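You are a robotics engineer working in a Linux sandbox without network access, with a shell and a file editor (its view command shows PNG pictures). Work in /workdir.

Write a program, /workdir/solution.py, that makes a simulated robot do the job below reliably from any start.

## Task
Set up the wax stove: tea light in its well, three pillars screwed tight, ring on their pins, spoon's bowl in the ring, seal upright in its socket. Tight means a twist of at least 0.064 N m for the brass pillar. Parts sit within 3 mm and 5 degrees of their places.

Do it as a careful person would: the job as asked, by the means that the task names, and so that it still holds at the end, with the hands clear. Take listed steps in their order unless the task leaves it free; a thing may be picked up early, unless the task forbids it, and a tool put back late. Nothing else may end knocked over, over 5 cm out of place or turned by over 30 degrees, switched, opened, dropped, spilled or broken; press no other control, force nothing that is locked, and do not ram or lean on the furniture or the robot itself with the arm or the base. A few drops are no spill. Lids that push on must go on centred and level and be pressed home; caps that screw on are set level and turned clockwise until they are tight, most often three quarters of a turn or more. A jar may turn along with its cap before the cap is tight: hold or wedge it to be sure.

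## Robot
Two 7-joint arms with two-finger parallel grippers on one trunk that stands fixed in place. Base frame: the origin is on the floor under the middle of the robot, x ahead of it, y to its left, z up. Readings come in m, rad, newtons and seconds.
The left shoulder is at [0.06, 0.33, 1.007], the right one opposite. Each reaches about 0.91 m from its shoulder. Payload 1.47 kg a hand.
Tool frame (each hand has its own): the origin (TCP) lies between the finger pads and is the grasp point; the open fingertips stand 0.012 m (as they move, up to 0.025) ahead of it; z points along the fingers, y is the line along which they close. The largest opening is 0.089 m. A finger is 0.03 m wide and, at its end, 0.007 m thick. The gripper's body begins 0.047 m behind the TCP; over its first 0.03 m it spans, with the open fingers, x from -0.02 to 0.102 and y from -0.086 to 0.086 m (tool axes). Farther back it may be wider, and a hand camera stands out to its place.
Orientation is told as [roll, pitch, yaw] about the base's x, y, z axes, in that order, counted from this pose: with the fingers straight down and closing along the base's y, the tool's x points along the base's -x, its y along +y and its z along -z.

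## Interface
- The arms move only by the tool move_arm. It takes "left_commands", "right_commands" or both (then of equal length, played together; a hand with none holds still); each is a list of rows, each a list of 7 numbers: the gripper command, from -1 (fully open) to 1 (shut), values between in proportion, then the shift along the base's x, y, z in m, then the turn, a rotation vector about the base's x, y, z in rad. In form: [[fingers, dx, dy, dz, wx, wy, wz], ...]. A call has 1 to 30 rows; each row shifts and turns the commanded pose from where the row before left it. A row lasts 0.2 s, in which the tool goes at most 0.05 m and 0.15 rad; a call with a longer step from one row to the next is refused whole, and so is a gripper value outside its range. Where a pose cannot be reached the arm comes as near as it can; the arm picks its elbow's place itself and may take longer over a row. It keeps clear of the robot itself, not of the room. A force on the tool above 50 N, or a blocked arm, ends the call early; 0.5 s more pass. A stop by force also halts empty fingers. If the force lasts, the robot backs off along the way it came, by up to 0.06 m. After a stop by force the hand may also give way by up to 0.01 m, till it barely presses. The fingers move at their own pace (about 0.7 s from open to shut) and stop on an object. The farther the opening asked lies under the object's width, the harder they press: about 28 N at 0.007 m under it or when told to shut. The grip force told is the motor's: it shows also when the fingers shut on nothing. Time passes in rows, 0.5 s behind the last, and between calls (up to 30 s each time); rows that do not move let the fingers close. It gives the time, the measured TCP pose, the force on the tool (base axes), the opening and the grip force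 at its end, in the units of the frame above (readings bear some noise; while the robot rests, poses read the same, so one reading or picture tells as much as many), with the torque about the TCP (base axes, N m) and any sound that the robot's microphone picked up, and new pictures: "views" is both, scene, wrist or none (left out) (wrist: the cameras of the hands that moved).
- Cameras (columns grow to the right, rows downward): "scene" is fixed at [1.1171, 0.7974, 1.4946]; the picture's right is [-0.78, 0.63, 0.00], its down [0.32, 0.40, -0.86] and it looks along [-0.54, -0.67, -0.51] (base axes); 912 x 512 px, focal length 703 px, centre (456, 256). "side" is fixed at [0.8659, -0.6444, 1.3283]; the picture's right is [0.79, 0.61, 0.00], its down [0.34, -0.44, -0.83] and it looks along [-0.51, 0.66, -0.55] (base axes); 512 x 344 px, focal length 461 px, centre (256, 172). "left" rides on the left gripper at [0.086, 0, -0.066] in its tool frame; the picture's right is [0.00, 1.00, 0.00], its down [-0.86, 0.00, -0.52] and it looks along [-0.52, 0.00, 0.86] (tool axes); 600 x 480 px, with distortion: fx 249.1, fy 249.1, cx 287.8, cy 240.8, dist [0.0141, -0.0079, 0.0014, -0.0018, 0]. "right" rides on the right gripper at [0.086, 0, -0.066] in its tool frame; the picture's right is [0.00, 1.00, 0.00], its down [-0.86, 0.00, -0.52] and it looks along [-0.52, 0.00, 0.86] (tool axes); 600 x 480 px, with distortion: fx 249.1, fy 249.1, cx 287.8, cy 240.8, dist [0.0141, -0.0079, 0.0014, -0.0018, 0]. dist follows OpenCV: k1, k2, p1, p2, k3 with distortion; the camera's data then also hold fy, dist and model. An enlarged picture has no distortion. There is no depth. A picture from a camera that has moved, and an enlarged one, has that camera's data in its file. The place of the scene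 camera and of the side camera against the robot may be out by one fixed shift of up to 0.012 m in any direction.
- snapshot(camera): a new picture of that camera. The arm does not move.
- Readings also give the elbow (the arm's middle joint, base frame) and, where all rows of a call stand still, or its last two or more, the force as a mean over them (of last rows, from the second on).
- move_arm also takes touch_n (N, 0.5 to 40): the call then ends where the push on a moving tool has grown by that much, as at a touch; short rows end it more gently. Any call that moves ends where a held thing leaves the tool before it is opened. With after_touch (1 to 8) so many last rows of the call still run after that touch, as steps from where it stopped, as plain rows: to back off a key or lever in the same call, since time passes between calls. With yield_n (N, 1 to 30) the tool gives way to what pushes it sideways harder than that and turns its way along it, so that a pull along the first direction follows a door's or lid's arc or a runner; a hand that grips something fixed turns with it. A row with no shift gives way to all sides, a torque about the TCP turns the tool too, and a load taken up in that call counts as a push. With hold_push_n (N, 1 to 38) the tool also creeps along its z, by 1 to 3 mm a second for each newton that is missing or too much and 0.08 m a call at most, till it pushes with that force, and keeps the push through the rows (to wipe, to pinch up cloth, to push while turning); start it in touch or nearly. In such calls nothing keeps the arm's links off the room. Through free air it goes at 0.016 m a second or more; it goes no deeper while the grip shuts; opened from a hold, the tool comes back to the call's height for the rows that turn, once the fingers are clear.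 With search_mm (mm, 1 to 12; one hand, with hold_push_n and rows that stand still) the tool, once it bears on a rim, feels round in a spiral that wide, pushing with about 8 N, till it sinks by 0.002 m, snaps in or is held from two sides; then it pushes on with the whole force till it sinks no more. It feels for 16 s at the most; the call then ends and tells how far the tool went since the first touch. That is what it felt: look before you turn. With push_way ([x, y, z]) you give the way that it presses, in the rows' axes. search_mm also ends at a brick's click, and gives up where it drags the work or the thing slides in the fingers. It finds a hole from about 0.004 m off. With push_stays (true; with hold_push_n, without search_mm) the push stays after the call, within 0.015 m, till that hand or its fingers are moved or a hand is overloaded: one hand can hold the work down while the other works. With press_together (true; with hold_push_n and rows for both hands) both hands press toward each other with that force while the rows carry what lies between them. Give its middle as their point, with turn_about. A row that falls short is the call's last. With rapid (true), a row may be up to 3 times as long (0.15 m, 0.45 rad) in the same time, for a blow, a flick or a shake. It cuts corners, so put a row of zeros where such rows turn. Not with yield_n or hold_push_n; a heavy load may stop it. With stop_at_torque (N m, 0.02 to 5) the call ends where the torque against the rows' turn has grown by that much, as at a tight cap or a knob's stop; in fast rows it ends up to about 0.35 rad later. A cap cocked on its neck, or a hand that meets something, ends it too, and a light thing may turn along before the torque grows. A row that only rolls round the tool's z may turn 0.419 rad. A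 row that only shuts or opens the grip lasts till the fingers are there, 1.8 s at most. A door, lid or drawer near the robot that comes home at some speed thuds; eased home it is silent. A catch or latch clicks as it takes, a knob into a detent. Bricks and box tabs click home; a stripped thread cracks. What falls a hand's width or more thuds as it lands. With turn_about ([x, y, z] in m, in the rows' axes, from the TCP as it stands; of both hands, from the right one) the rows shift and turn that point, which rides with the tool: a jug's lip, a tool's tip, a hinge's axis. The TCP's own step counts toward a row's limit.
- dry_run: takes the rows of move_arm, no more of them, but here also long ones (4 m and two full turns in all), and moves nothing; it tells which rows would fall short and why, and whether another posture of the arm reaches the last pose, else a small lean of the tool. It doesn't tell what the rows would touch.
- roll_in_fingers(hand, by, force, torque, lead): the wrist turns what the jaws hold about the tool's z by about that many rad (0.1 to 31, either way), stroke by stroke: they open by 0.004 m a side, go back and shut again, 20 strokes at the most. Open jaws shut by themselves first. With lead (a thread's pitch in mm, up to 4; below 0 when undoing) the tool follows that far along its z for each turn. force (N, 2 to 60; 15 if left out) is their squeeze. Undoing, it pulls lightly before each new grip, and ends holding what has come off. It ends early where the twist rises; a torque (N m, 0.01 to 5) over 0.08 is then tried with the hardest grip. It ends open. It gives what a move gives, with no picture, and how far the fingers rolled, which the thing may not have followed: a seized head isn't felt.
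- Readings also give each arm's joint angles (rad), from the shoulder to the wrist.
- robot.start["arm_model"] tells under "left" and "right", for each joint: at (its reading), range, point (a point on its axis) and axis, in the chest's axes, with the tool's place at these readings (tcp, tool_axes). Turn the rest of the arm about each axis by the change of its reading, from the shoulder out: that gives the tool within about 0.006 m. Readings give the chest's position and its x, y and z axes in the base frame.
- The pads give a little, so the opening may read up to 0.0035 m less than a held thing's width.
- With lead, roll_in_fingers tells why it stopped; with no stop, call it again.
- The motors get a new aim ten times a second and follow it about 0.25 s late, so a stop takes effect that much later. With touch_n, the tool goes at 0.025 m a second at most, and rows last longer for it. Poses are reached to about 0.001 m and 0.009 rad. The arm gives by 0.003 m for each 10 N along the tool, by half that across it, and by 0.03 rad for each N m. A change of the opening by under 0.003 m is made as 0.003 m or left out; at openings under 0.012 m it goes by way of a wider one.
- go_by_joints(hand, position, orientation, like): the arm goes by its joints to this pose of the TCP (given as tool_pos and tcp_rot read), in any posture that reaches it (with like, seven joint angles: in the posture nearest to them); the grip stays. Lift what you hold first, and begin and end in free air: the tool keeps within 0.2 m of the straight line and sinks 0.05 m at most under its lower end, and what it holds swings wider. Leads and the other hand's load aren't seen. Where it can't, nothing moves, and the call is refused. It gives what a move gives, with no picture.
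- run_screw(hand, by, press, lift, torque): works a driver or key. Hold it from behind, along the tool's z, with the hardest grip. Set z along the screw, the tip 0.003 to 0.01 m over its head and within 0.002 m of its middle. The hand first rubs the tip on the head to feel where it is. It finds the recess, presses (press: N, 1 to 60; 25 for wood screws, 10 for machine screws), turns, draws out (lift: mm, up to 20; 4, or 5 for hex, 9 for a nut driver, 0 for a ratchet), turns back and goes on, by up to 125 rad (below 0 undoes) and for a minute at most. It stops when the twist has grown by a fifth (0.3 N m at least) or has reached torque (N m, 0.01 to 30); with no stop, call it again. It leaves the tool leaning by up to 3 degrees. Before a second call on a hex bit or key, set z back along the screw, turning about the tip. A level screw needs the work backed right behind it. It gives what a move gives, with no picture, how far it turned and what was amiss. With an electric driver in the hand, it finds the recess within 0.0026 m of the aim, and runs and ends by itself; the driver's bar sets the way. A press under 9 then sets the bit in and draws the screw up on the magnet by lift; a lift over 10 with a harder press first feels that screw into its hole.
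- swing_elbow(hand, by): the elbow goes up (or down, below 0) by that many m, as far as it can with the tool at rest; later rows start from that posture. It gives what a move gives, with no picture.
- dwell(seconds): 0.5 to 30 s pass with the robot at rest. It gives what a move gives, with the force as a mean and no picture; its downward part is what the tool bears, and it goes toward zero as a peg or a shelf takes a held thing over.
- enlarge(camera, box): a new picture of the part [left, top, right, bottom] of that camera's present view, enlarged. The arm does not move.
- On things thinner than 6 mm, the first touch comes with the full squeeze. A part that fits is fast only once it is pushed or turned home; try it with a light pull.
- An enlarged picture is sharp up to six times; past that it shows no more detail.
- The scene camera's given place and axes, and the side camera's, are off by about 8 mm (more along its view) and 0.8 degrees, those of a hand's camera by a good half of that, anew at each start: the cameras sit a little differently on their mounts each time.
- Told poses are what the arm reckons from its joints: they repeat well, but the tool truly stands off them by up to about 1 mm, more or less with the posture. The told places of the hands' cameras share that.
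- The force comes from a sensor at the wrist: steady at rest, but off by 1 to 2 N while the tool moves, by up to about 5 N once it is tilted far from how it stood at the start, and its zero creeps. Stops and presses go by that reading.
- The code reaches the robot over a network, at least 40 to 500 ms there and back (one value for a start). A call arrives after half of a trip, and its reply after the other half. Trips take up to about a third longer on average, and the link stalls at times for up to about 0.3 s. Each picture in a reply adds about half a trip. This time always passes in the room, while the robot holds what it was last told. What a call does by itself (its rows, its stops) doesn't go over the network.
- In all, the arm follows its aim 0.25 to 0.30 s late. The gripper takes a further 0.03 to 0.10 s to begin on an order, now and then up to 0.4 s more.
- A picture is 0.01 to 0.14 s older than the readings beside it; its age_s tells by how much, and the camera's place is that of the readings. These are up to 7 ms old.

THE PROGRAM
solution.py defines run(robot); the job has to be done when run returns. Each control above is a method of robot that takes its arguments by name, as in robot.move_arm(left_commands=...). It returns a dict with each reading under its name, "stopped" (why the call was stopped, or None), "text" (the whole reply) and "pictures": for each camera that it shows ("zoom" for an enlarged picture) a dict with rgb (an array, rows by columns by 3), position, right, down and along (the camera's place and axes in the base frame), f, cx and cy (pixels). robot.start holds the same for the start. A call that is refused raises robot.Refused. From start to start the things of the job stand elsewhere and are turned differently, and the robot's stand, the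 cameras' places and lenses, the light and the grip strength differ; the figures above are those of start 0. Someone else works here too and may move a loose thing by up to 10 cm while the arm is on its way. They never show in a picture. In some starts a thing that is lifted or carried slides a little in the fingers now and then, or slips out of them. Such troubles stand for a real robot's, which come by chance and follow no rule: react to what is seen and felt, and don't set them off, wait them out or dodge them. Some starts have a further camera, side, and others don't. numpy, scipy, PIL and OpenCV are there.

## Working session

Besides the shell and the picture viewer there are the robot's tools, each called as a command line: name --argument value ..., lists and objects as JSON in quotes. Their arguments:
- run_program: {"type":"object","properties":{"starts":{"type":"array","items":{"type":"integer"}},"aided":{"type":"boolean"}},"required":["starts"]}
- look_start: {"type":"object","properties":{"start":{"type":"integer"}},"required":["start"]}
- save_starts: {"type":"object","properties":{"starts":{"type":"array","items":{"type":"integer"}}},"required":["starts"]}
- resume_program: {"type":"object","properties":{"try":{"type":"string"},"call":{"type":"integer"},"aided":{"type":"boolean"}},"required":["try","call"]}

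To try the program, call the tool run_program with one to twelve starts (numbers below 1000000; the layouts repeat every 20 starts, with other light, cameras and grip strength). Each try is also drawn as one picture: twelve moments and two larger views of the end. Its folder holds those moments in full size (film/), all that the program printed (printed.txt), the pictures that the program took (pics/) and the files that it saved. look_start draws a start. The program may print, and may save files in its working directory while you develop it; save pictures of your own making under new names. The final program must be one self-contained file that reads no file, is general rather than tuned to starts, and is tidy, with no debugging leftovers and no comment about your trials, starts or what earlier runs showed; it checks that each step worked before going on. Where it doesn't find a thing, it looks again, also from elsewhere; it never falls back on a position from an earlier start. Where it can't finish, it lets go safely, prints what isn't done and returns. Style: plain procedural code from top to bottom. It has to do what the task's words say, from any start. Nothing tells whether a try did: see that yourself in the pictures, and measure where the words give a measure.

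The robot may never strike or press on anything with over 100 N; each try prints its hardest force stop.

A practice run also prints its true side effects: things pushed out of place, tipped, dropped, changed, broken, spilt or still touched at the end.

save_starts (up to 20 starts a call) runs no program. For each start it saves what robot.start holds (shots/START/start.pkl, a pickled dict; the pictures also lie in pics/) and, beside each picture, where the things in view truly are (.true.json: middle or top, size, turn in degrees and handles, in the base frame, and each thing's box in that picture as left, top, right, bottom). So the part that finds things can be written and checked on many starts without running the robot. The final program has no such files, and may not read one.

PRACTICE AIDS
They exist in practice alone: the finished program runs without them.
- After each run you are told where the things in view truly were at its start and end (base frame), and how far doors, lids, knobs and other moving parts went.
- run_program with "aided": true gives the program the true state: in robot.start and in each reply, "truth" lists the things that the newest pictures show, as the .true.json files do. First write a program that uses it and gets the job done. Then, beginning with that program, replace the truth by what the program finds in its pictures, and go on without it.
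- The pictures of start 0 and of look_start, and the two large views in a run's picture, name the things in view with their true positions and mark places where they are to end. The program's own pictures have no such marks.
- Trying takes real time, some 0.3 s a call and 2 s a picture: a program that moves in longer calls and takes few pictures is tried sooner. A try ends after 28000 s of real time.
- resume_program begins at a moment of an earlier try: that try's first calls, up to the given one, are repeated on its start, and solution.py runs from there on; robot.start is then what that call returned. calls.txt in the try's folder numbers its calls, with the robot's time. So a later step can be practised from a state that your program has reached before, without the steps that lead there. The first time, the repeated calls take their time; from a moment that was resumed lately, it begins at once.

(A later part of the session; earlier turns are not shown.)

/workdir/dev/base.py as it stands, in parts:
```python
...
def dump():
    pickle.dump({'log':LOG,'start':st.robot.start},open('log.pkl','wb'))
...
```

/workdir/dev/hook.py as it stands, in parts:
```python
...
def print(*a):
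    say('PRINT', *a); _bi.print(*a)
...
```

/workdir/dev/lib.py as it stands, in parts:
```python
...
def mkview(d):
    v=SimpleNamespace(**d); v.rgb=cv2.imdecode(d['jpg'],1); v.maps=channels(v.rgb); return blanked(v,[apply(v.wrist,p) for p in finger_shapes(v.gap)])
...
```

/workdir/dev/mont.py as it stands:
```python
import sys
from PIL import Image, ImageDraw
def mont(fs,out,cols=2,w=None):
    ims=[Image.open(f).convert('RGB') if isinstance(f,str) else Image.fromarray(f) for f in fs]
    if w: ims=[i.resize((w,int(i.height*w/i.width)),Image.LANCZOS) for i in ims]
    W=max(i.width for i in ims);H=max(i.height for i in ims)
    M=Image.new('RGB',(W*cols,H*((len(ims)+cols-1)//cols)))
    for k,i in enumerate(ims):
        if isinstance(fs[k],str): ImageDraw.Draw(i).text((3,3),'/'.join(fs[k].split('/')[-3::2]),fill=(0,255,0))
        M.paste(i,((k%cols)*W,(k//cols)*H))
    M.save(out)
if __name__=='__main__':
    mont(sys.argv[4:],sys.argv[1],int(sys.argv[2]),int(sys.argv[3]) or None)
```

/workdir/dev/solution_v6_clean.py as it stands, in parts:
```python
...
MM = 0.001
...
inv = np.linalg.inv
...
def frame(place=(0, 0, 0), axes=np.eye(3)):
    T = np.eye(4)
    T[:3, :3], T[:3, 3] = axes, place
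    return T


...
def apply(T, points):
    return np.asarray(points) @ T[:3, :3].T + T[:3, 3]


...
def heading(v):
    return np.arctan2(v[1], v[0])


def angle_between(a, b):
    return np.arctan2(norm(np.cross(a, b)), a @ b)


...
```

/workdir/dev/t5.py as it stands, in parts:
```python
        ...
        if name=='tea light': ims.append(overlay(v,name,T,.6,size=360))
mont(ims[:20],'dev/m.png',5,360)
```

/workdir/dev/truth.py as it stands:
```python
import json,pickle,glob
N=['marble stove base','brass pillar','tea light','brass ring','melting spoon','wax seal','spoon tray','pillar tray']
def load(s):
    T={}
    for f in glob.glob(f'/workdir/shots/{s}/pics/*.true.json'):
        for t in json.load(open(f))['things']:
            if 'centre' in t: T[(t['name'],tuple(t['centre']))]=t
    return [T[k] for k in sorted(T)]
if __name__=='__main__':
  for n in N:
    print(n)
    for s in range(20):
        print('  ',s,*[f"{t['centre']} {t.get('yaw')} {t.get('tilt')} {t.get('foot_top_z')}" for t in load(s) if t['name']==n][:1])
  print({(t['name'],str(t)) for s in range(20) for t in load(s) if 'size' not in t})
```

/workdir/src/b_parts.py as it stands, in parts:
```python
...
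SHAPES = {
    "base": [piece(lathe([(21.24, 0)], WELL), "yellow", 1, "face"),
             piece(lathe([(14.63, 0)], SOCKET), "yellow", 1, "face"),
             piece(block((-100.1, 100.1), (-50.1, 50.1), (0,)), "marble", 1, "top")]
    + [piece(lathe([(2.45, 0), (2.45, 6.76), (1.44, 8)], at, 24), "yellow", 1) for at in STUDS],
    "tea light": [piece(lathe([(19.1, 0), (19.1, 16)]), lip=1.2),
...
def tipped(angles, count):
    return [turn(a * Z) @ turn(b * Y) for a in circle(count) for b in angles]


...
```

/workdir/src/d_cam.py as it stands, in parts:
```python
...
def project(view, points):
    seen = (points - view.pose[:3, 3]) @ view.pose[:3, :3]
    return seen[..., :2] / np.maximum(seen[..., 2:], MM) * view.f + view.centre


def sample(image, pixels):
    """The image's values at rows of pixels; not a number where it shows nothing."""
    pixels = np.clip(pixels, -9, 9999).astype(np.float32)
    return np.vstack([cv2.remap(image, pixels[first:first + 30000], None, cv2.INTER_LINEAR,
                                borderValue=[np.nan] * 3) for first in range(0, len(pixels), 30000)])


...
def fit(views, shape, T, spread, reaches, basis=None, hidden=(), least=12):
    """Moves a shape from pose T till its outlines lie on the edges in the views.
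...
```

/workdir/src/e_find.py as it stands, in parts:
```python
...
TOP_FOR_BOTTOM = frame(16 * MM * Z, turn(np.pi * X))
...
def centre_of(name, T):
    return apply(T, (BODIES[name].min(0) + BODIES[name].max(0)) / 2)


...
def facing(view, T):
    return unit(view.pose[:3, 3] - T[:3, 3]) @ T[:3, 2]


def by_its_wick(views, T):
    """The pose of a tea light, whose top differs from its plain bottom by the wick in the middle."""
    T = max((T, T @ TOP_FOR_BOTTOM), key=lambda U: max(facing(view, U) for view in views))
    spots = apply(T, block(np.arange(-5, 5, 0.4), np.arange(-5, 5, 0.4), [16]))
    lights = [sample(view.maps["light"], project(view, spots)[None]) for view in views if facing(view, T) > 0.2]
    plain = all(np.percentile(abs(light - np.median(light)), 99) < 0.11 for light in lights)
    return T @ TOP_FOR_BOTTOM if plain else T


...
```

```bash
cd /workdir; cat src/c_arm.py src/f_plan.py
```

```text
# ---------------------------------------------------------------- the arms

SIDE = {"left": 1, "right": -1}
OTHER = {"left": "right", "right": "left"}
DOWN = np.diag([-1.0, 1.0, -1.0])
OPEN = 0.089
WRIST_BACK, WRIST_ASIDE = 0.247, 0.076
FULL_STRETCH = 0.645
CRUISE = 0.115
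EASY_POSTURE = [0.3, -0.7, -0.3, 2.3, -0.2, 1.5, -1.4]


def call(job, control, **arguments):
    reply = getattr(job.robot, control)(**arguments)
    if "left_tool_pos" in reply:
        job.now, job.settled = reply, control == "dwell"
    return reply


def settle(job):
    if not job.settled:
        call(job, "dwell", seconds=0.5)


def tool(job, hand):
    axes = Rotation.from_euler("xyz", job.now[hand + "_tcp_rot"]).as_matrix() @ DOWN
    return frame(job.now[hand + "_tool_pos"], axes)


def gap(job, hand):
    return job.now[hand + "_finger_gap"]


def fingertip(opening):
    """How far the fingertips stand ahead of the TCP; the fingers swing on a linkage."""
    return np.sqrt(0.055 ** 2 - (opening / 2 - 0.009) ** 2) - 0.030


def hand_boxes(opening):
    """The low and high corners of boxes round the half of the hand at y > 0, in the tool frame."""
    half, tip = opening / 2 / MM, fingertip(opening) / MM
    return np.array([[(-15, half, tip - 7), (15, half + 7.5, tip)],
                     [(-15, half, tip - 38), (15, half + 14, tip - 7)],
                     [(-20, half, -47), (20, half + 26, tip - 36)],
                     [(-20, 0, -77), (102, 86, -47)],
                     [(-55, 0, -260), (110, 86, -77)]]) * MM


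def hand_corners(opening):
    corners = np.array([c for box in hand_boxes(opening) for c in product(*box.T)])
    return np.vstack([corners, corners * [1, -1, 1]])


def bearing(job, hand, place):
    return heading(place - job.shoulder[hand])


def stretch(job, hand, T):
    """The distance from shoulder to wrist that a tool pose needs."""
    way = T[:3, 3] - WRIST_BACK * T[:3, 2] - job.shoulder[hand]
    along = way @ T[:3, 2]
    return np.hypot(norm(way - along * T[:3, 2]) - WRIST_ASIDE, along)


def lean_and_twist(job, hand, T, near=np.pi):
    """A tool pose's lean from the plumb line, and its twist.

    The twist is the tool's yaw counted from the bearing of the shoulder, in the way
    that the last joint turns; that joint's stops lie near 0 and 2 pi.
    """
    lean = swing(-Z, T[:3, 2])
    upright = turn(-lean) @ T[:3, :3] @ DOWN
    twist = SIDE[hand] * (heading(upright[:, 0]) - bearing(job, hand, T[:3, 3]))
    return lean, (twist - near + np.pi) % (2 * np.pi) + near - np.pi


def posed(job, hand, place, twist, lean=(0, 0, 0)):
    yaw = bearing(job, hand, place) + SIDE[hand] * twist
    return frame(place, turn(lean) @ turn(yaw * Z) @ DOWN)


def eased(job, hand, T, pivot):
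    """The pose, leaned outward about the pivot as far as it takes to bring it within reach."""
    axis = unit(np.cross(T[:3, 3] - job.shoulder[hand], Z))
    for angle in np.arange(0, 0.9, 0.03):
        leaned = frame(pivot, turn(angle * axis)) @ frame(-pivot) @ T
        if stretch(job, hand, leaned) < FULL_STRETCH - 4 * MM:
            break
    return leaned


def overhead(job, hand, T, points):
    """The pose above T at which the tool's points are higher than all things on the table."""
    above = raised(T, max(0, job.table + CRUISE - apply(T, points)[:, 2].min()))
    return eased(job, hand, above, above[:3, 3])


def path(job, hand, start, goal, twists, step=0.045, angle=0.14):
    """Poses along a straight line. The twists at its ends are taken nearest to the given ones."""
    lean0, twist0 = lean_and_twist(job, hand, start, twists[0])
    lean1, twist1 = lean_and_twist(job, hand, goal, twists[1])
    yaw0 = bearing(job, hand, start[:3, 3]) + SIDE[hand] * twist0
    yaw1 = bearing(job, hand, goal[:3, 3]) + SIDE[hand] * twist1
    way = goal[:3, 3] - start[:3, 3]
    count = int(max(norm(way) / step, (abs(yaw1 - yaw0) + norm(lean1 - lean0)) / angle)) + 1
    return [frame(start[:3, 3] + s * way,
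                  turn(lean0 + s * (lean1 - lean0)) @ turn((yaw0 + s * (yaw1 - yaw0)) * Z) @ DOWN)
            for s in np.linspace(0, 1, count + 1)]


def rows_along(job, hand, poses):
    return [[job.grip[hand], *map(float, np.r_[b[:3, 3] - a[:3, 3], rotvec(b[:3, :3] @ a[:3, :3].T)])]
            for a, b in zip(poses, poses[1:])]


def twist_now(job, hand):
    return lean_and_twist(job, hand, tool(job, hand), job.now[hand + "_joint angles"][6] + np.pi)[1]


def play(job, hand, rows, **options):
    """Plays the rows, and tells why they were stopped. A part that is lost on the way is a setback."""
    for first in range(0, len(rows), 30):
        reply = call(job, "move_arm", **{hand + "_commands": rows[first:first + 30]}, **options)
        if job.load[hand] and gap(job, hand) < job.load[hand].width - 5 * MM:
            name, job.load[hand] = job.load[hand].name, None
            job.loose[name].insert(0, frame(np.r_[tool(job, hand)[:2, 3], job.table]))
            raise Setback(f"the {name} left the fingers")
        if reply["stopped"]:
            return reply["stopped"]
    return None


def move(job, hand, goal, step=0.045, unwind=False, **options):
    """Goes straight to the goal; with unwind, the long way round if the last joint needs that."""
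    twist = twist_now(job, hand)
    poses = path(job, hand, tool(job, hand), goal, (twist, np.pi if unwind else twist), step)
    return play(job, hand, rows_along(job, hand, poses), **options)


def carried_points(job, hand):
    load = job.load[hand]
    corners = hand_corners(gap(job, hand))
    return np.vstack([corners, apply(load.held, BODIES[load.name])]) if load else corners


def rise(job, hand):
    start = tool(job, hand)
    above = overhead(job, hand, start, carried_points(job, hand))
    if above[2, 3] > start[2, 3] + 3 * MM:
        move(job, hand, above, 0.03)


def travel(job, hand, goal):
    """Takes the tool to the pose above the goal, over all things on the table."""
    rise(job, hand)
    points = carried_points(job, hand)
    start, end = tool(job, hand), overhead(job, hand, goal, points)
    way = path(job, hand, start, end, (twist_now(job, hand), np.pi))
    dip = job.table + CRUISE - min(apply(T, points)[:, 2].min() for T in way)
    if dip > 8 * MM:
        move(job, hand, raised(start, dip))
        end = raised(end, dip)
    stopped = move(job, hand, end, 0.035 if job.load[hand] else 0.048, unwind=True)
    if stopped:
        raise Setback(f"the {hand} arm was stopped on its way: {stopped}")


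def park(job, hand):
    if hand not in job.parked:
        travel(job, hand, posed(job, hand, np.array([0.33, 0.42 * SIDE[hand], job.table + 0.32]), 1.5))
        job.parked.add(hand)


def take_turn(job, hand):
    """Clears the other arm out of the way, and unwinds this one if its upper joints near their stops."""
    park(job, OTHER[hand])
    joints = job.now[hand + "_joint angles"]
    if not job.load[hand] and max(abs(joints[0]), abs(joints[2])) > 2.1:
        park(job, hand)
        with suppress(job.robot.Refused):
            call(job, "go_by_joints", hand=hand, position=list(job.now[hand + "_tool_pos"]),
                 orientation=list(job.now[hand + "_tcp_rot"]), like=EASY_POSTURE)
    job.parked.discard(hand)


def set_fingers(job, hand, opening):
    job.grip[hand] = float(np.clip(1 - 2 * opening / OPEN, -1, 1))
    play(job, hand, [[job.grip[hand], 0, 0, 0, 0, 0, 0]])


def trim(job, hand, goal, point, within):
    """Takes out the arm's own sticking, till a point on the tool is at its goal."""
    for tries in range(4):
        settle(job)
        miss = apply(goal, point) - apply(tool(job, hand), point)
        if norm(miss) > 5 * MM:
            raise Setback(f"the {hand} arm did not get where it should")
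        if tries == 3 or norm(miss[:2]) < within and abs(miss[2]) < 2 * within:
            return
        play(job, hand, [[job.grip[hand], *(0.6 * miss).tolist(), 0, 0, 0]])


# ---------------------------------------------------------------- choosing a hand and a grip

TOO_COSTLY = 40
RESTS = [frame(np.array(at) * MM) for at in ((15, 28, 0), (15, -28, 0), (82, 30, 0), (82, -30, 0))]
CRADLES = [frame(SOCKET + 16.2 * MM * Z, R) @ frame(-8 * MM * Z) for R in tipped([np.pi / 2], 12)]


def obstacles(job, near, leave_out=None):
    """Rows for the points of the things round a place: x, y, z and the margin to keep from them."""
    things = [(name, T, 1 if name == "tray floor" else 2) for name, T in job.fixed]
    things += [("slab", job.base, 1), ("studs", job.base, 2)]
    things += [(name, job.base @ T, 3) for name, T in job.done]
    things += [(name, T, 7) for name, poses in job.loose.items() for T in poses if T is not leave_out]
    rows = np.vstack([with_margin(apply(T, BODIES[name]), margin) for name, T, margin in things]
                     + [with_margin(points, 2) for points in job.felt])
    return rows[norm(rows[:, :2] - near[:2], axis=1) < 0.08 + 2 * (rows[:, 2] - job.table).clip(0.01)]


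def with_margin(points, margin):
    return np.c_[points, np.full(len(points), margin * MM)]


def crowding(T, opening, rows, floor):
    """A cost that grows as the hand at pose T comes near to the floor or the obstacles."""
    lowest = apply(T, hand_corners(opening))[:, 2].min()
    rows = rows[rows[:, 2] + 5 * rows[:, 3] > lowest]
    local = apply(inv(T), rows[:, :3])
    local[:, 1] = abs(local[:, 1])
    away = np.min([norm(local - local.clip(low, high), axis=1) for low, high in hand_boxes(opening)], 0)
    nearness = (rows[:, 3] / away.clip(0.1 * MM)).max(initial=0)
    return 2 * nearness ** 2 + 2 * (MM / max(lowest - floor, 0.1 * MM)) ** 2


def awkwardness(job, hand, T):
    lean, twist = lean_and_twist(job, hand, T)
    spare = FULL_STRETCH - stretch(job, hand, T)
    if spare < 0 or not 0.4 < twist < 5.9 or norm(lean) > 1.15:
        return np.inf
    return 3 * norm(lean) + 0.08 * (twist - np.pi) ** 2 + 2 * max(0, 1 - spare / 0.025) ** 2


def approaches(way, T):
    """The axes from which the tool may come at a hold on a part at pose T, each with a cost."""
    if way.along is None:
        return [(turn(swing(Z, T[:3, 2])) @ turn(yaw * Z), 0) for yaw in circle(36)]
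    return [(turn(yaw * Z) @ turn(roll * X), 8 * abs(roll))
            for yaw in heading(T[:3, :3] @ way.along) + circle(2) for roll in (0, -0.25, 0.25)]


def grips(job, name, T):
    """All ways to take the part at pose T, each with its cost apart from the arm's."""
    others, own = obstacles(job, centre_of(name, T), T), with_margin(apply(T, BODIES[name]), 1.5)
    bottom = own[:, 2].min()
    floor = max(job.table, bottom) if bottom < job.table + 4 * MM else job.table
    for way in (HOLDS_LYING if lying(T) else HOLDS).get(name, []):
        for (axes, extra), lean, beyond in product(approaches(way, T), way.leans, way.beyonds):
            point = np.array([-way.aside if lean > 0 else way.aside, 0, fingertip(way.width) - beyond])
            pose = frame(apply(T, way.point), axes @ turn(lean * Y) @ DOWN) @ frame(-point)
            held = inv(pose) @ T
            cost, opening = min((crowding(pose, opening, others, floor) + crowding(pose, opening, own, 0), opening)
                                for opening in np.minimum(way.width + np.array([14, 9, 5]) * MM, OPEN))
            cost += crowding(pose, way.width, others, floor) + way.cost + extra + 2 * (1 - beyond / way.beyonds[0])
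            if name == "spoon" and held[0, 3] < 0:
                cost += 3  # the fingers would hide the bowl from the camera
            if cost < TOO_COSTLY:
                yield SimpleNamespace(name=name, held=held, point=point, width=way.width, drop=way.drop,
                                      opening=opening, cost=cost, source=T)


def turns_of(name):
    """The turns about its upright axis in which a part may sit in its place."""
    if name == "spoon":
        return np.linspace(0.9, 2 * np.pi - 0.9, 27)  # the handle leaves the socket free
    return circle(3 if name == "ring" else 36)


def best_seat(job, hand, grip, places):
    """The cheapest of the places, in the base's frame, for a part in this grip; and its cost."""
    rows, options = obstacles(job, apply(job.base, places[0][:3, 3]), grip.source), []
    for place, angle in product(places, turns_of(grip.name)):
        seat = place @ spin(angle)
        pose = raised(job.base @ seat @ inv(grip.held), 3 * grip.drop)
        cost = awkwardness(job, hand, pose) + (1 + np.cos(angle) if grip.name == "spoon" else 0)
        options.append((cost, seat, pose))
    best = np.inf, None
    for cost, seat, pose in sorted(options, key=lambda option: option[0]):
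        if cost < best[0]:
            cost += max(crowding(pose, opening, rows, job.table)
                        for opening in (grip.width, let_go_opening(grip)))
            best = min(best, (cost, seat), key=lambda option: option[0])
    return best


def let_go_opening(grip):
    return min(grip.width + 10 * MM, OPEN)


def within_reach(job, hand, grip, seat):
    """Asks the robot whether the arm can make the whole way."""
    take, put = grip.source @ inv(grip.held), job.base @ seat @ inv(grip.held)
    points = np.vstack([hand_corners(grip.width), apply(grip.held, BODIES[grip.name])])
    over_take, over_put = overhead(job, hand, take, points), overhead(job, hand, put, points)
    poses, twist = [tool(job, hand)], twist_now(job, hand)
    for goal in (over_take, take, over_take, over_put, put):
        poses += path(job, hand, poses[-1], goal, (twist, np.pi), 0.3, 1.0)[1:]
        twist = np.pi
    try:
        reply = call(job, "dry_run", **{hand + "_commands": rows_along(job, hand, poses)})
    except job.robot.Refused:
        return False
    return "fall short" not in reply["text"]


def best_plans(job, hand, choices, places):
    """The few cheapest ways for one hand to bring a part to a place: cost, hand, grip and seat."""
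    options = [(grip.cost + awkwardness(job, hand, grip.source @ inv(grip.held)) + (hand in job.parked), grip)
               for grip in choices]
    plans = []
    for cost, grip in sorted(options, key=lambda option: option[0]):
        if cost > TOO_COSTLY or len(plans) >= 8 and cost + 1.5 > min(p[0] for p in plans):
            break
        seat_cost, seat = best_seat(job, hand, grip, places)
        if cost + seat_cost < TOO_COSTLY:
            plans.append((cost + seat_cost, hand, grip, seat))
    return sorted(plans, key=lambda p: p[0])[:8]


def plan(job, name, poses, places):
    """The hand, grip and seat by which one of the parts at these poses is best brought to a place."""
    choices = [grip for T in poses for grip in grips(job, name, T)]
    plans = [p for hand in SIDE for p in best_plans(job, hand, choices, places)]
    for _, hand, grip, seat in sorted(plans, key=lambda p: p[0]):
        take_turn(job, hand)
        if within_reach(job, hand, grip, seat):
            return hand, grip, seat
    return None


def plan_to_turn(job, name, T):
    """A plan to lay a part down where it lies, but turned another way.

    A tea light is stood on its edge in the socket instead, where it cannot roll away,
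    facing another way than before and not away from the robot.
    """
    if name == "tea light":
        faces = [((job.base @ C)[:3, 2], C) for C in CRADLES]
        return plan(job, name, [T], [C for face, C in faces if face @ X < 0.3 and face @ T[:3, 2] < 0.75])
    pivot, rows = frame(centre_of(name, T)), obstacles(job, centre_of(name, T), T)
    around = KDTree(rows[rows[:, 2] > apply(T, BODIES[name])[:, 2].min() + 3 * MM, :3])
    for angle in circle(4)[1:]:
        U = pivot @ spin(angle) @ inv(pivot) @ T
        if around.query(apply(U, BODIES[name]))[0].min() > 4 * MM:
            chosen = plan(job, name, [T], [inv(job.base) @ U])
            if chosen:
                return chosen
    return None


def way_out(job, name, T):
    """The short level shift that frees a part best from what stands round it."""
    body, rows = apply(T, BODIES[name]), obstacles(job, centre_of(name, T), T)
    around = KDTree(rows[rows[:, 2] > body[:, 2].min() + 3 * MM, :2])

    def room(shift):
        gaps = [around.query((body + share * shift)[:, :2])[0].min() for share in (0.25, 0.5, 0.75, 1)]
        return np.minimum(gaps, 0.015).sum() - 0.1 * norm(T[:3, 3] + shift - job.base[:3, 3])

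    return max((polar(0.02, a) for a in circle(24)), key=room)


def from_under_the_ring(job, name, T):
    """The level shift that a part needs before it is lifted, so as not to take the ring along."""
    if still_loose(job, "ring") or apply(inv(job.base), middle_of(name, T))[2] > PILLAR_HEIGHT:
        return np.zeros(3)
    nearest = min((apply(T, BODIES[name]) - apply(job.base, WELL)) * [1, 1, 0], key=norm)
    return unit(nearest) * max(0, 46 * MM - norm(nearest))


def press_on(job, name, T):
    """The hand and pose in which shut fingers best bear on the top of a part."""
    body, rows = apply(T, BODIES[name]), obstacles(job, centre_of(name, T), T)
    top = middle_of(name, T)
    top[2] = body[norm((body - top)[:, :2], axis=1) < 0.02, 2].max()
    asides = {"spoon": [0], "ring": [0.024]}.get(name, [0, 0.011])
    poses = [frame(top, turn(yaw * Z) @ DOWN) @ frame([aside, 0, -fingertip(0)])
             for aside, yaw in product(asides, circle(24))]
    cost, hand, pose = min(((crowding(P, 0, rows, job.table) + awkwardness(job, h, P), h, P)
                            for h, P in product(SIDE, poses)), key=lambda option: option[0])
    return (hand, pose) if cost < TOO_COSTLY else None
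```

```bash
cd /workdir; cat dev/lib.py; cat dev/mkedge.py; cat dev/drop2.py; cat dev/build.sh; cat dev/hook.py; cat dev/b5.py; ls runs | tail -20
```

```text
import sys,pickle,glob,os
sys.path.insert(0,'/workdir/dev')
for _f in sorted(glob.glob('/workdir/src/[a-y]_*.py')): exec(compile(open(_f).read(),_f,'exec'))
from truth import load as truth
from mont import mont
np.set_printoptions(suppress=True,linewidth=200,precision=2)
def records(f):
    out=[]
    with open(f,'rb') as h:
        while True:
            try: out.append(pickle.load(h))
            except EOFError: return out
def mkview(d):
    v=SimpleNamespace(**d); v.rgb=cv2.imdecode(d['jpg'],1); v.maps=channels(v.rgb); return blanked(v,[apply(v.wrist,p) for p in finger_shapes(v.gap)])
def views_of(run,ns=None): return [mkview(d) for d in records(run+'/views.pkl') if ns is None or d['n'] in ns]
def show(T): return '%s ax %s yaw %.1f'%(T[:3,3]*1e3,np.degrees(T[:2,2]),np.degrees(np.arctan2(T[1,0],T[0,0])))
def overlay(v,name,T,reach=1.5,hidden=(),size=400,channel=None,pad=1.35,shape=None):
    shape=shape or SHAPES[name]
    P=project(v,apply(T,np.vstack([p.points for p in shape]))); c=(P.min(0)+P.max(0))/2; k=size/(np.ptp(P,axis=0).max()*pad)
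    src=v.rgb
    if channel:
        m=v.maps[channel]; lo,hi=np.nanpercentile(m,[.2,99.9]); src=np.dstack([(np.nan_to_num((m-lo)/(hi-lo)).clip(0,1)*255).astype(np.uint8)]*3)
    im=cv2.warpAffine(src,np.array([[k,0,size/2-k*c[0]],[0,k,size/2-k*c[1]]]),(size,size),flags=cv2.INTER_CUBIC)
    f=lambda p:tuple(np.round(((p-c)*k+size/2)*16).astype(int).tolist())
    for part,spots,normals in visible_outlines(v,shape,T,list(hidden)):
        off,found,shown=find_edges(v,part,spots,normals,reach*MM)[:3]
        px=project(v,spots); sc=v.f/np.median(apply(inv(v.pose),spots)[:,2])
        for p,n,o,fo,sh in zip(px,normals,off,found,shown):
            cv2.circle(im,f(p),18,(0,255,0) if sh else (0,0,255),-1,cv2.LINE_AA,4)
            if fo: cv2.circle(im,f(p+n*o*sc),18,(255,0,255),-1,cv2.LINE_AA,4)
    cv2.putText(im,str(v.n),(3,12),0,.45,(255,255,0)); return im
exec(open('dev/bench.py').read().split("if __name__")[0])
out=[]
def add(run,pairs):
    S=records(run+'/states.pkl'); R={d['n']:d for d in records(run+'/views.pkl')}; job=SimpleNamespace(**S[0][1])
    for ns in pairs:
        ds=[R[n] for n in ns]; views=[SimpleNamespace(**d) for d in ds]
        tt=[[t for t in d['truth'] or [] if t['name']=='tea light' and 'centre' in t] for d in ds]
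        if not all(tt): continue
        c=np.array(tt[0][0]['centre'])
        if not all((abs(project(v,c)-[300,240])<[270,210]).all() for v in views): continue
        spot=spot_of(views,job.table+.02); radius=.055 if views[0].f>700 else .16 if norm(views[0].pose[:3,3]-spot)<.33 else .22
        if abs(c-spot)[:2].max()<radius-.01: out.append((run[5:],ns,job,ds,spot,radius,c,tt[0][0]['tilt']))
for run,t0 in (('runs/033_start158',253),('runs/033_start162',130)):
    add(run,[(int(m[1]),int(m[2])) for l in open(run+'/dbg.txt') for m in [re.search(r'detect tea light \[(\d+), (\d+)\]',l)] if m and float(l.split()[0])>t0])
add('runs/031_start141',[(118,121),(124,127),(130,133)])
pickle.dump(out,open('dev/edge.pkl','wb')); print([(o[0][-3:],o[1],o[5]) for o in out])

# ---- DEV: drops at awkward places
_todo = {}; _carry2, _bring2, _find2 = carry_over, bring, find
_start = int(_os.getcwd().split('start')[-1].split('_')[0].split('/')[0]); _r = np.random.default_rng(_start)
_todo = {'tea light': [['studs', 'edge'], ['edge', 'studs'], ['edge']][_start % 3], 'ring': ['ring'] * 2}
def carry_over(job, hand, seat):
    g = job.load[hand]
    if _todo.get(g.name) and abs(seat[0, 3] - WELL[0]) < MM and not lying(g.source) and g.source[2, 2] > .9:
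        kind = _todo[g.name].pop(0); u = _r.uniform(-1, 1, 2); s = _r.choice([-1, 1])
        at = {'studs': [-42 + 22 * u[0], 22 * u[1]], 'edge': [60 * u[0], s * (52 + 4 * u[1])], 'ring': polar(42 + 12 * u[0], np.pi * u[1])[:2] + [-42, 0]}[kind]
        P = tool(job, hand); P[:3, 3] = apply(job.base, np.r_[at, 30] * MM)
        travel(job, hand, P); say('DROP', g.name, kind, np.round(at))
        op = float(np.clip(1 - 2 * (g.width + 0.006) / OPEN, -1, 1))
        call(job, 'move_arm', **{hand + '_commands': [[op, 0, 0, 0, 0, 0, 0]]}); call(job, 'dwell', seconds=1)
        play(job, hand, [[1.0, 0, 0, 0, 0, 0, 0]])
    return _carry2(job, hand, seat)
def bring(job, name, places):
    if name == 'spoon': raise Unfinished('test over')
    return _bring2(job, name, places)
def find(job, name):
    out = _find2(job, name)
    say('FOUND', name, [(t['centre'], t.get('tilt')) for t in (_last[0].get('truth') or []) if t['name'] == _TN[name] and 'centre' in t], 'est tilt %.0f' % np.degrees(angle_between(out[1][0][:3, 2], Z)))
    return out
#!/bin/bash
# build.sh [extra files]: dev build with hooks ; build.sh final : clean build
cd /workdir
if [ "$1" = final ]; then cat src/[a-y]_*.py > solution.py; else cat src/[a-y]_*.py dev/hook.py "$@" > solution.py; fi
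python3 -m py_compile solution.py && wc -l solution.py; rm -rf __pycache__


# ---- DEV HOOKS
import pickle as _pk, time as _time, os as _os, builtins as _bi
np.set_printoptions(suppress=True, linewidth=200, precision=2)
_J = []
def say(*a):
    with open('dbg.txt', 'a') as f:
        _bi.print('%6.1f' % _J[0].now['t'] if _J else '', *a, file=f)
def print(*a):
    say('PRINT', *a); _bi.print(*a)
def show(T):
    return '%s ax %s yaw %.1f' % (np.round(T[:3, 3] * 1e3, 1), np.round(np.degrees(np.arcsin(T[:2, 2].clip(-1, 1))), 1), np.degrees(np.arctan2(T[1, 0], T[0, 0])))
_call, _look, _fit, _plan, _bring, _detect, _cal, _ml, _mb, _new = call, look, fit, plan, bring, detect, calibrate, measure_load, measure_base, new_job
_n = [0]; _last = [None]; _quiet = [0]
_TN = {'base': 'marble stove base', 'tea light': 'tea light', 'pillar': 'brass pillar', 'ring': 'brass ring', 'spoon': 'melting spoon', 'seal': 'wax seal'}
_MID = {k: np.array(v) for k, v in {'base': [0, 0, -7], 'tea light': [0, 0, 8], 'pillar': [0, 0, 28.5], 'ring': [0, 0, 3.5], 'spoon': [42.5, 0, -1.8], 'seal': [0, 0, 42]}.items()}
def _true(r, name, T):
    L = r.get('truth') or []
    L = [t for t in (L['things'] if isinstance(L, dict) else L) if t['name'] == _TN.get(name) and 'centre' in t]
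    return min(L, key=lambda t: norm(apply(T, _MID[name] * MM) - t['centre'])) if L else None
def _err(name, T):
    t = _true(_last[0], name, T)
    return 'ERR %s t%s' % (((apply(T, _MID[name] * MM) - t['centre']) * 1e3).round(1), t.get('tilt')) if t else ''
def call(job, control, **k):
    if not _J: _J.append(job)
    _n[0] += 1
    r = _call(job, control, **k); _last[0] = r
    if 'truth' in r:
        for h in SIDE:
            g = job.load[h]
            if g and h + '_tool_pos' in r and control != 'enlarge':
                t = _true(r, g.name, (tool(job, h) @ g.held))
                if t:
                    c = apply(inv(tool(job, h)), t['centre']) * 1e3
                    if getattr(g, '_c', None) is None or norm(c - g._c) > 1.8:
                        say('      TRUE in hand', g.name, c.round(1), 'est', (apply(g.held, _MID[g.name] * MM) * 1e3).round(1), 'tilt', t.get('tilt'), 'z', t['centre'][2], 'call', _n[0]); g._c = c
    if control == 'dry_run':
        if 'fall short' in r['text']: say('#%d' % _n[0], 'dry', r['text'][:200].replace('\n', ' '))
    elif control not in ('enlarge', 'dwell'):
        h = k.get('hand') or ('left' if 'left_commands' in k else 'right')
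        opt = ' '.join('%s=%s' % (a, b) for a, b in k.items() if not a.endswith('_commands') and a not in ('hand', 'push_way'))
        extra = [l for l in r['text'].split('\n') if not l.startswith(('left_', 'right_', 'chest', 't:', 'stopped', 'left joints', 'right joints'))]
        say('#%d' % _n[0], control if control != 'move_arm' else 'mv%d' % len(k[h + '_commands']), h[0], opt, np.array(r[h + '_tool_pos']) * 1e3, 'F', r[h + '_contact_force'], 'gap %.1f' % (1e3 * r[h + '_finger_gap']), 'j7 ' + ','.join('%.1f' % r[h + '_joint angles'][i] for i in (0, 2, 4, 6)), (r['stopped'] or '').replace('the force on the tool changed by as much as was asked; the commanded pose now lies on the row', 'TOUCH').replace('stopped in ', '')[:110].split("'s line")[0], *extra)
    return r
def look(job, hand, point, radius):
    v = _look(job, hand, point, radius); v.n = _n[0]
    d = {k: x for k, x in vars(v).items() if k != 'maps'}; d['gap'] = gap(job, hand); d['hand'] = hand; d['truth'] = _last[0].get('truth')
    d['file'] = sorted(f for f in _os.listdir('pics') if f.endswith('.png'))[-1] if _os.path.isdir('pics') else None
    d['jpg'] = cv2.imencode('.jpg', _last[0]['pictures']['zoom']['rgb'], [1, 98, cv2.IMWRITE_JPEG_SAMPLING_FACTOR, cv2.IMWRITE_JPEG_SAMPLING_FACTOR_444])[1]
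    with open('views.pkl', 'ab') as f: _pk.dump(d, f)
    return v
def fit(views, shape, T, spread, reaches, basis=None, hidden=(), **k):
    out, q = _fit(views, shape, T, spread, reaches, basis, hidden, **k)
    name = ([k for k in SHAPES if SHAPES[k][0] is shape[0]] + ['?'])[0]
    if not _quiet[0]:
      with open('fits.pkl', 'ab') as f: _pk.dump(dict(views=[getattr(v, 'n', -1) for v in views], name=name, T0=T, T=out, q=q, spread=spread, reaches=reaches, basis=basis, hidden=[h.astype('f4') for h in hidden], kind=_quiet[0]), f)
    if not _quiet[0]: say('   fit', name, [getattr(v, 'n', -1) for v in views], show(out), 'q %.2f' % q, 'moved', np.round((out[:3, 3] - T[:3, 3]) * 1e3, 1), _err(name, out))
    elif _quiet[0] == 'detect': _qs.append(q)
    return out, q
_qs = []
def detect(job, views, name, spot, radius):
    _quiet[0] = 'detect'; del _qs[:]; t = _time.process_time()
    out = _detect(job, views, name, spot, radius); _quiet[0] = 0
    say('   detect', name, [v.n for v in views], '%.1fs' % (_time.process_time() - t), ' | '.join('r%.2f ' % r + show(T) + ' ' + _err(name, T) for r, T in out))
    return out
def calibrate(job, hand):
    _quiet[0] = 'detect'; del _qs[:]
    ok = _cal(job, hand); _quiet[0] = 0
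    say('CAL', hand, ok, np.array(_qs[1::2]), show(job.mount[hand]), 'base', show(job.base), 'table %.4f' % job.table); return ok
def plan(job, name, poses, places):
    t = _time.process_time(); out = _plan(job, name, poses, places)
    if out:
        h, g, seat = out; a, b = g.source @ inv(g.held), job.base @ seat @ inv(g.held)
        say('PLAN', name, h, '%.1fs cost %.1f open %.0f' % (_time.process_time() - t, g.cost, g.opening * 1e3), 'held', show(g.held), 'seat', show(seat), *['lean %.2f tw %.2f st %.3f' % (norm(lean_and_twist(job, h, P)[0]), lean_and_twist(job, h, P)[1], stretch(job, h, P)) for P in (a, b)])
    return out
def measure_load(job, hand):
    b = job.load[hand].held; _quiet[0] = 'detect'; del _qs[:]; s = _ml(job, hand); _quiet[0] = 0
    say('   load [%d]' % _n[0], show(job.load[hand].held), 'moved', ((job.load[hand].held - b)[:3, 3] * 1e3).round(1), 'q %.2f max %.2f n %d' % (_qs[0], np.nan_to_num(_qs).max(), len(_qs)), 'SLID' if s else '', _err(job.load[hand].name, tool(job, hand) @ job.load[hand].held)); return s
def bring(job, name, places):
    say('BRING', name, 'after call', _n[0])
    with open('states.pkl', 'ab') as f: _pk.dump((_n[0], {k: v for k, v in vars(job).items() if k not in ('robot', 'now', 'lens')}, {h: {k: v for k, v in job.lens[h].items()} for h in SIDE} if not _os.path.getsize('states.pkl') else None), f)
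    return _bring(job, name, places)
# ordinary tea light detections from logged runs: new rating against the logged one
exec(open('dev/bench.py').read().split("if __name__")[0])
import multiprocessing as mp
cv2.setNumThreads(1)
def one(run):
    if not os.path.exists(run+'/states.pkl') or not os.path.getsize(run+'/states.pkl'): return []
    S=records(run+'/states.pkl'); R={d['n']:d for d in records(run+'/views.pkl')}; out=[]
    job=SimpleNamespace(**S[0][1]); job.setbacks=0; job.done=[]
    for l in [l for l in open(run+'/dbg.txt') if 'detect tea light' in l][:3]:
        m=re.search(r'detect tea light \[(\d+), (\d+)\] \S+ ?(?:r(\S+))?',l); ns=int(m[1]),int(m[2]); ds=[R[n] for n in ns]; views=[mkview(d) for d in ds]
        spot=spot_of(views,job.table+.02); radius=.05 if views[0].f>700 else .16 if norm(views[0].pose[:3,3]-spot)<.33 else .22
        tt=[t['centre'] for d in ds for t in d['truth'] or [] if t['name']=='tea light' and 'centre' in t]
        F=detect(job,views,'tea light',spot,radius); r,U=F[0] if F else (0,np.eye(4))
        e=min([norm(centre_of('tea light',U)-c) for c in tt],default=1)*1e3
        out.append((run[5:],ns,radius,float(m[3] or 0),round(float(r),2),round(float(e),1),round(np.degrees(angle_between(U[:3,2],Z)))))
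    return out
runs=[r for p in ('015','016','026','029') for r in sorted(glob.glob('runs/%s_*'%p))]
with mp.Pool(2) as p: L=[x for o in p.map(one,runs,1) for x in o]
T=[x for x in L if x[5]<8]; print(len(L),len(T),'old',np.percentile([x[3] for x in T],[0,10,50]),'new',np.percentile([x[4] for x in T],[0,10,50]),'err',np.percentile([x[5] for x in T],[50,90,100]),'tilted',[x for x in T if x[6]>7])
print(*sorted([x for x in L if x[5]>=8 and max(x[3],x[4])>.25],key=lambda x:-max(x[3],x[4]))[:12],sep='\n')
032_start225
032_start226
032_start227
032_start228
032_start231
032_start234
032_start237
032_start239
033_start152
033_start153
033_start154
033_start155
033_start156
033_start157
033_start158
033_start159
033_start160
033_start161
033_start162
033_start163
```

```bash
cd /workdir; cp -r src dev/src_v7a
python3 - <<'E'
import re
p='src/e_find.py'; s=open(p).read()
old=s[s.index('    lights = [sample(view.maps["light"]'):s.index('    return T @ TOP_FOR_BOTTOM if plain')]
new='''    edges = [sample(view.maps["edge"], project(view, spots)[None]) for view in views if facing(view, T) > 0.2]
    plain = all(np.percentile(edge, 98) < 0.12 for edge in edges)
'''
open(p,'w').write(s.replace(old,new))
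E
cat > /tmp/v.py <<'E'
exec(open('dev/lib.py').read())
D=pickle.load(open('dev/edge.pkl','rb'))
ims=[]
for run,ns,job,ds,spot,radius,c,tilt in D:
    print(run,ns,radius,np.round(c*1e3),tilt,round(c[2]-job.table,4), np.round(apply(inv(job.base),c)*1e3))
    for d in ds:
        v=mkview(d); p=project(v,c); sc=v.f/apply(inv(v.pose),c)[2]; k=200/(0.07*sc)
        im=cv2.warpAffine(v.rgb,np.array([[k,0,100-k*p[0]],[0,k,100-k*p[1]]]),(200,200),flags=cv2.INTER_CUBIC)
        cv2.putText(im,'%s %d'%(run[-3:],d['n']),(3,12),0,.4,(255,255,0)); ims.append(im)
while len(ims)%8: ims.append(ims[0]*0)
cv2.imwrite('dev/m.png',np.vstack([np.hstack(ims[i:i+8]) for i in range(0,len(ims),8)])[...,::-1])
E
python3 /tmp/v.py
```

```text
033_start158 (132, 135) 0.16 [618. -45. 797.] 94 0.0375 [59. -1. 15.]
033_start158 (144, 147) 0.22 [618. -45. 797.] 94 0.0375 [59. -1. 15.]
033_start158 (150, 153) 0.055 [618. -45. 797.] 94 0.0375 [59. -1. 15.]
033_start158 (156, 159) 0.22 [618. -45. 797.] 94 0.0375 [59. -1. 15.]
033_start158 (162, 165) 0.055 [618. -45. 797.] 94 0.0375 [59. -1. 15.]
033_start158 (174, 177) 0.055 [618. -45. 797.] 94 0.0375 [59. -1. 15.]
033_start158 (222, 225) 0.22 [618. -45. 797.] 94 0.0375 [59. -1. 15.]
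033_start158 (228, 231) 0.055 [618. -45. 797.] 94 0.0375 [59. -1. 15.]
033_start158 (234, 237) 0.22 [618. -45. 797.] 94 0.0375 [59. -1. 15.]
033_start158 (240, 243) 0.055 [618. -45. 797.] 94 0.0375 [59. -1. 15.]
033_start158 (246, 249) 0.22 [618. -45. 797.] 94 0.0375 [59. -1. 15.]
033_start158 (252, 255) 0.055 [618. -45. 797.] 94 0.0375 [59. -1. 15.]
033_start158 (259, 262) 0.22 [618. -45. 797.] 94 0.0375 [59. -1. 15.]
033_start162 (92, 95) 0.22 [576.  61. 779.] 90 0.0197 [  97. -100.   -2.]
033_start162 (105, 108) 0.22 [576.  61. 779.] 90 0.0197 [  97. -100.   -2.]
033_start162 (117, 120) 0.22 [576.  61. 779.] 90 0.0197 [  97. -100.   -2.]
033_start162 (181, 184) 0.22 [576.  61. 779.] 90 0.0197 [  97. -100.   -2.]
033_start162 (194, 197) 0.22 [576.  61. 779.] 90 0.0197 [  97. -100.   -2.]
033_start162 (206, 209) 0.22 [576.  61. 779.] 90 0.0197 [  97. -100.   -2.]
031_start141 (118, 121) 0.16 [556. -75. 779.] 90 0.0191 [-30. -69.  -3.]
031_start141 (124, 127) 0.055 [556. -75. 779.] 90 0.0191 [-30. -69.  -3.]
031_start141 (130, 133) 0.16 [556. -75. 779.] 90 0.0191 [-30. -69.  -3.]
```

View /workdir/dev/m.png

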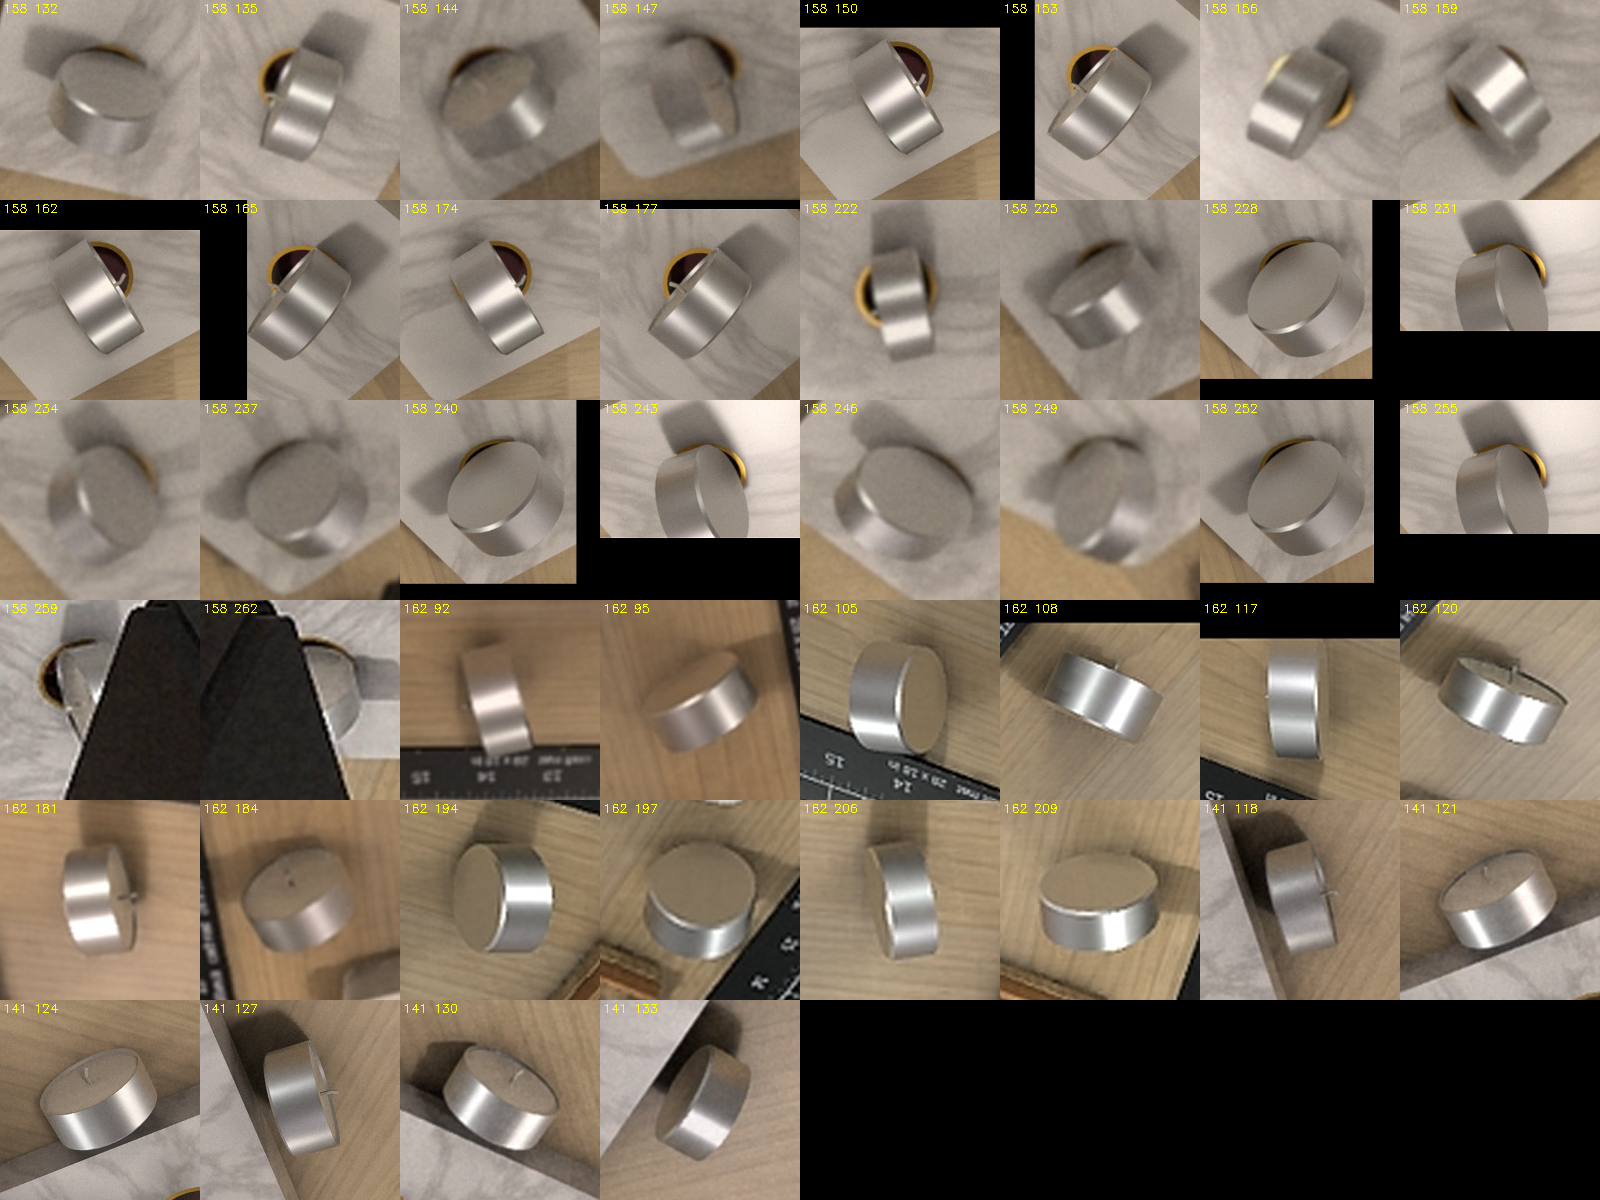

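```bash
cd /workdir; cat dev/bench.py | head -30; cat > /tmp/e.py <<'E'
exec(open('dev/lib.py').read())
D=pickle.load(open('dev/edge.pkl','rb'))
TP={}
for run,ns,job,ds,spot,radius,c,tilt in D:
    views=[mkview(d) for d in ds]
    best=max((fit(views,SHAPES['tea light'],frame(c,R)@frame(-8*MM*Z),[.002]*3+[.15]*3,(4,3,2,1.5,1.2),frame(c)) for R in tipped([np.pi/2],16)),key=lambda f:np.nan_to_num(f[1]))
    T=best[0]; print(run,ns,'q %.2f'%best[1],(centre_of('tea light',T)-c)*1e3,'head %.0f tilt %.0f'%(np.degrees(heading(T[:3,2]))%180,np.degrees(angle_between(T[:3,2],Z))))
    if best[1]>TP.get(run,(0,0))[1]: TP[run]=best
pickle.dump({k:v[0] for k,v in TP.items()},open('dev/edgeT.pkl','wb'))
E
python3 /tmp/e.py
```

```text
# bench.py names runs... : replays detect on logged view pairs
exec(open('dev/lib.py').read())
import re,time
TN={'base':'marble stove base','tea light':'tea light','pillar':'brass pillar','ring':'brass ring','spoon':'melting spoon','seal':'wax seal'}
MID={k:np.array(v)*MM for k,v in {'base':[0,0,-7],'tea light':[0,0,8],'pillar':[0,0,28.5],'ring':[0,0,3.5],'spoon':[42.5,0,-1.8],'seal':[0,0,42]}.items()}
def pairs(run):
    out={}
    for l in open(run+'/dbg.txt'):
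        m=re.search(r'detect (tea light|pillar|ring|spoon|seal) \[(\d+), (\d+)\]',l)
        if m: out.setdefault((int(m[2]),int(m[3])),[]).append(m[1])
    return out
def spot_of(views,z):
    P=[]
    for v in views:
        d=v.pose[:3,:3]@np.r_[(np.array([300,240])-v.centre)/v.f,1]; P.append(v.pose[:3,3]+d*(z-v.pose[2,3])/d[2])
    return np.mean(P,0)
def inview(views,c):
    return all(np.isfinite(sample(v.maps['light'],project(v,c+np.array([[[0,0,0],[.02,0,0],[-.02,0,0],[0,.02,0],[0,-.02,0]]])))).all() for v in views)
def cases(run,names):
    S=records(run+'/states.pkl'); R={d['n']:d for d in records(run+'/views.pkl')}
    for ns,nm in pairs(run).items():
        nm=[n for n in nm if n in names]
        if not nm: continue
        st=([S[0]]+[s for s in S if s[0]<=ns[0]])[-1]; job=SimpleNamespace(**st[1])
        views=[mkview(R[n]) for n in ns]
        yield ns,job,views,nm
if __name__=='__main__':
    names=sys.argv[1].split(','); tot={}
    for run in sys.argv[2:]:
        for ns,job,views,nm in cases(run,names):
033_start158 (132, 135) q 0.68 [-1.57 -0.61  0.45] head 115 tilt 94
033_start158 (144, 147) q 0.70 [-1.34 -1.1  -0.17] head 115 tilt 85
033_start158 (150, 153) q 0.79 [-1.01 -1.39 -0.69] head 114 tilt 94
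033_start158 (156, 159) q 0.78 [-1.09 -0.8  -0.2 ] head 114 tilt 94
033_start158 (162, 165) q 0.77 [-1.06 -1.34 -0.5 ] head 114 tilt 94
033_start158 (174, 177) q 0.79 [-0.97 -1.39 -0.38] head 114 tilt 86
033_start158 (222, 225) q 0.83 [-2.01 -1.01 -0.4 ] head 114 tilt 93
033_start158 (228, 231) q 0.70 [-1.1  -1.21 -0.05] head 114 tilt 95
033_start158 (234, 237) q 0.72 [-1.66  0.19  0.95] head 115 tilt 92
033_start158 (240, 243) q 0.73 [-1.11 -1.27 -0.3 ] head 114 tilt 95
033_start158 (246, 249) q 0.76 [-1.8  -0.1  -0.18] head 114 tilt 92
033_start158 (252, 255) q 0.71 [-1.27 -1.34 -0.56] head 114 tilt 96
033_start158 (259, 262) q 0.81 [-0.3  -0.46  0.33] head 115 tilt 86
033_start162 (92, 95) q 0.71 [-0.04 -0.97 -0.4 ] head 108 tilt 91
033_start162 (105, 108) q 0.87 [-0.06 -0.58 -0.85] head 107 tilt 89
033_start162 (117, 120) q 0.84 [-0.14 -0.33 -0.85] head 108 tilt 89
033_start162 (181, 184) q 0.81 [-0.07 -0.06  0.24] head 108 tilt 87
033_start162 (194, 197) q 0.82 [0.25 0.5  0.07] head 102 tilt 86
033_start162 (206, 209) q 0.85 [ 0.06 -0.16 -0.04] head 103 tilt 86
031_start141 (118, 121) q 0.80 [ 0.13 -0.15 -0.2 ] head 43 tilt 94
031_start141 (124, 127) q 0.74 [-0.6  -0.89 -0.54] head 43 tilt 90
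031_start141 (130, 133) q 0.75 [-0.62 -0.51 -0.37] head 44 tilt 89
```

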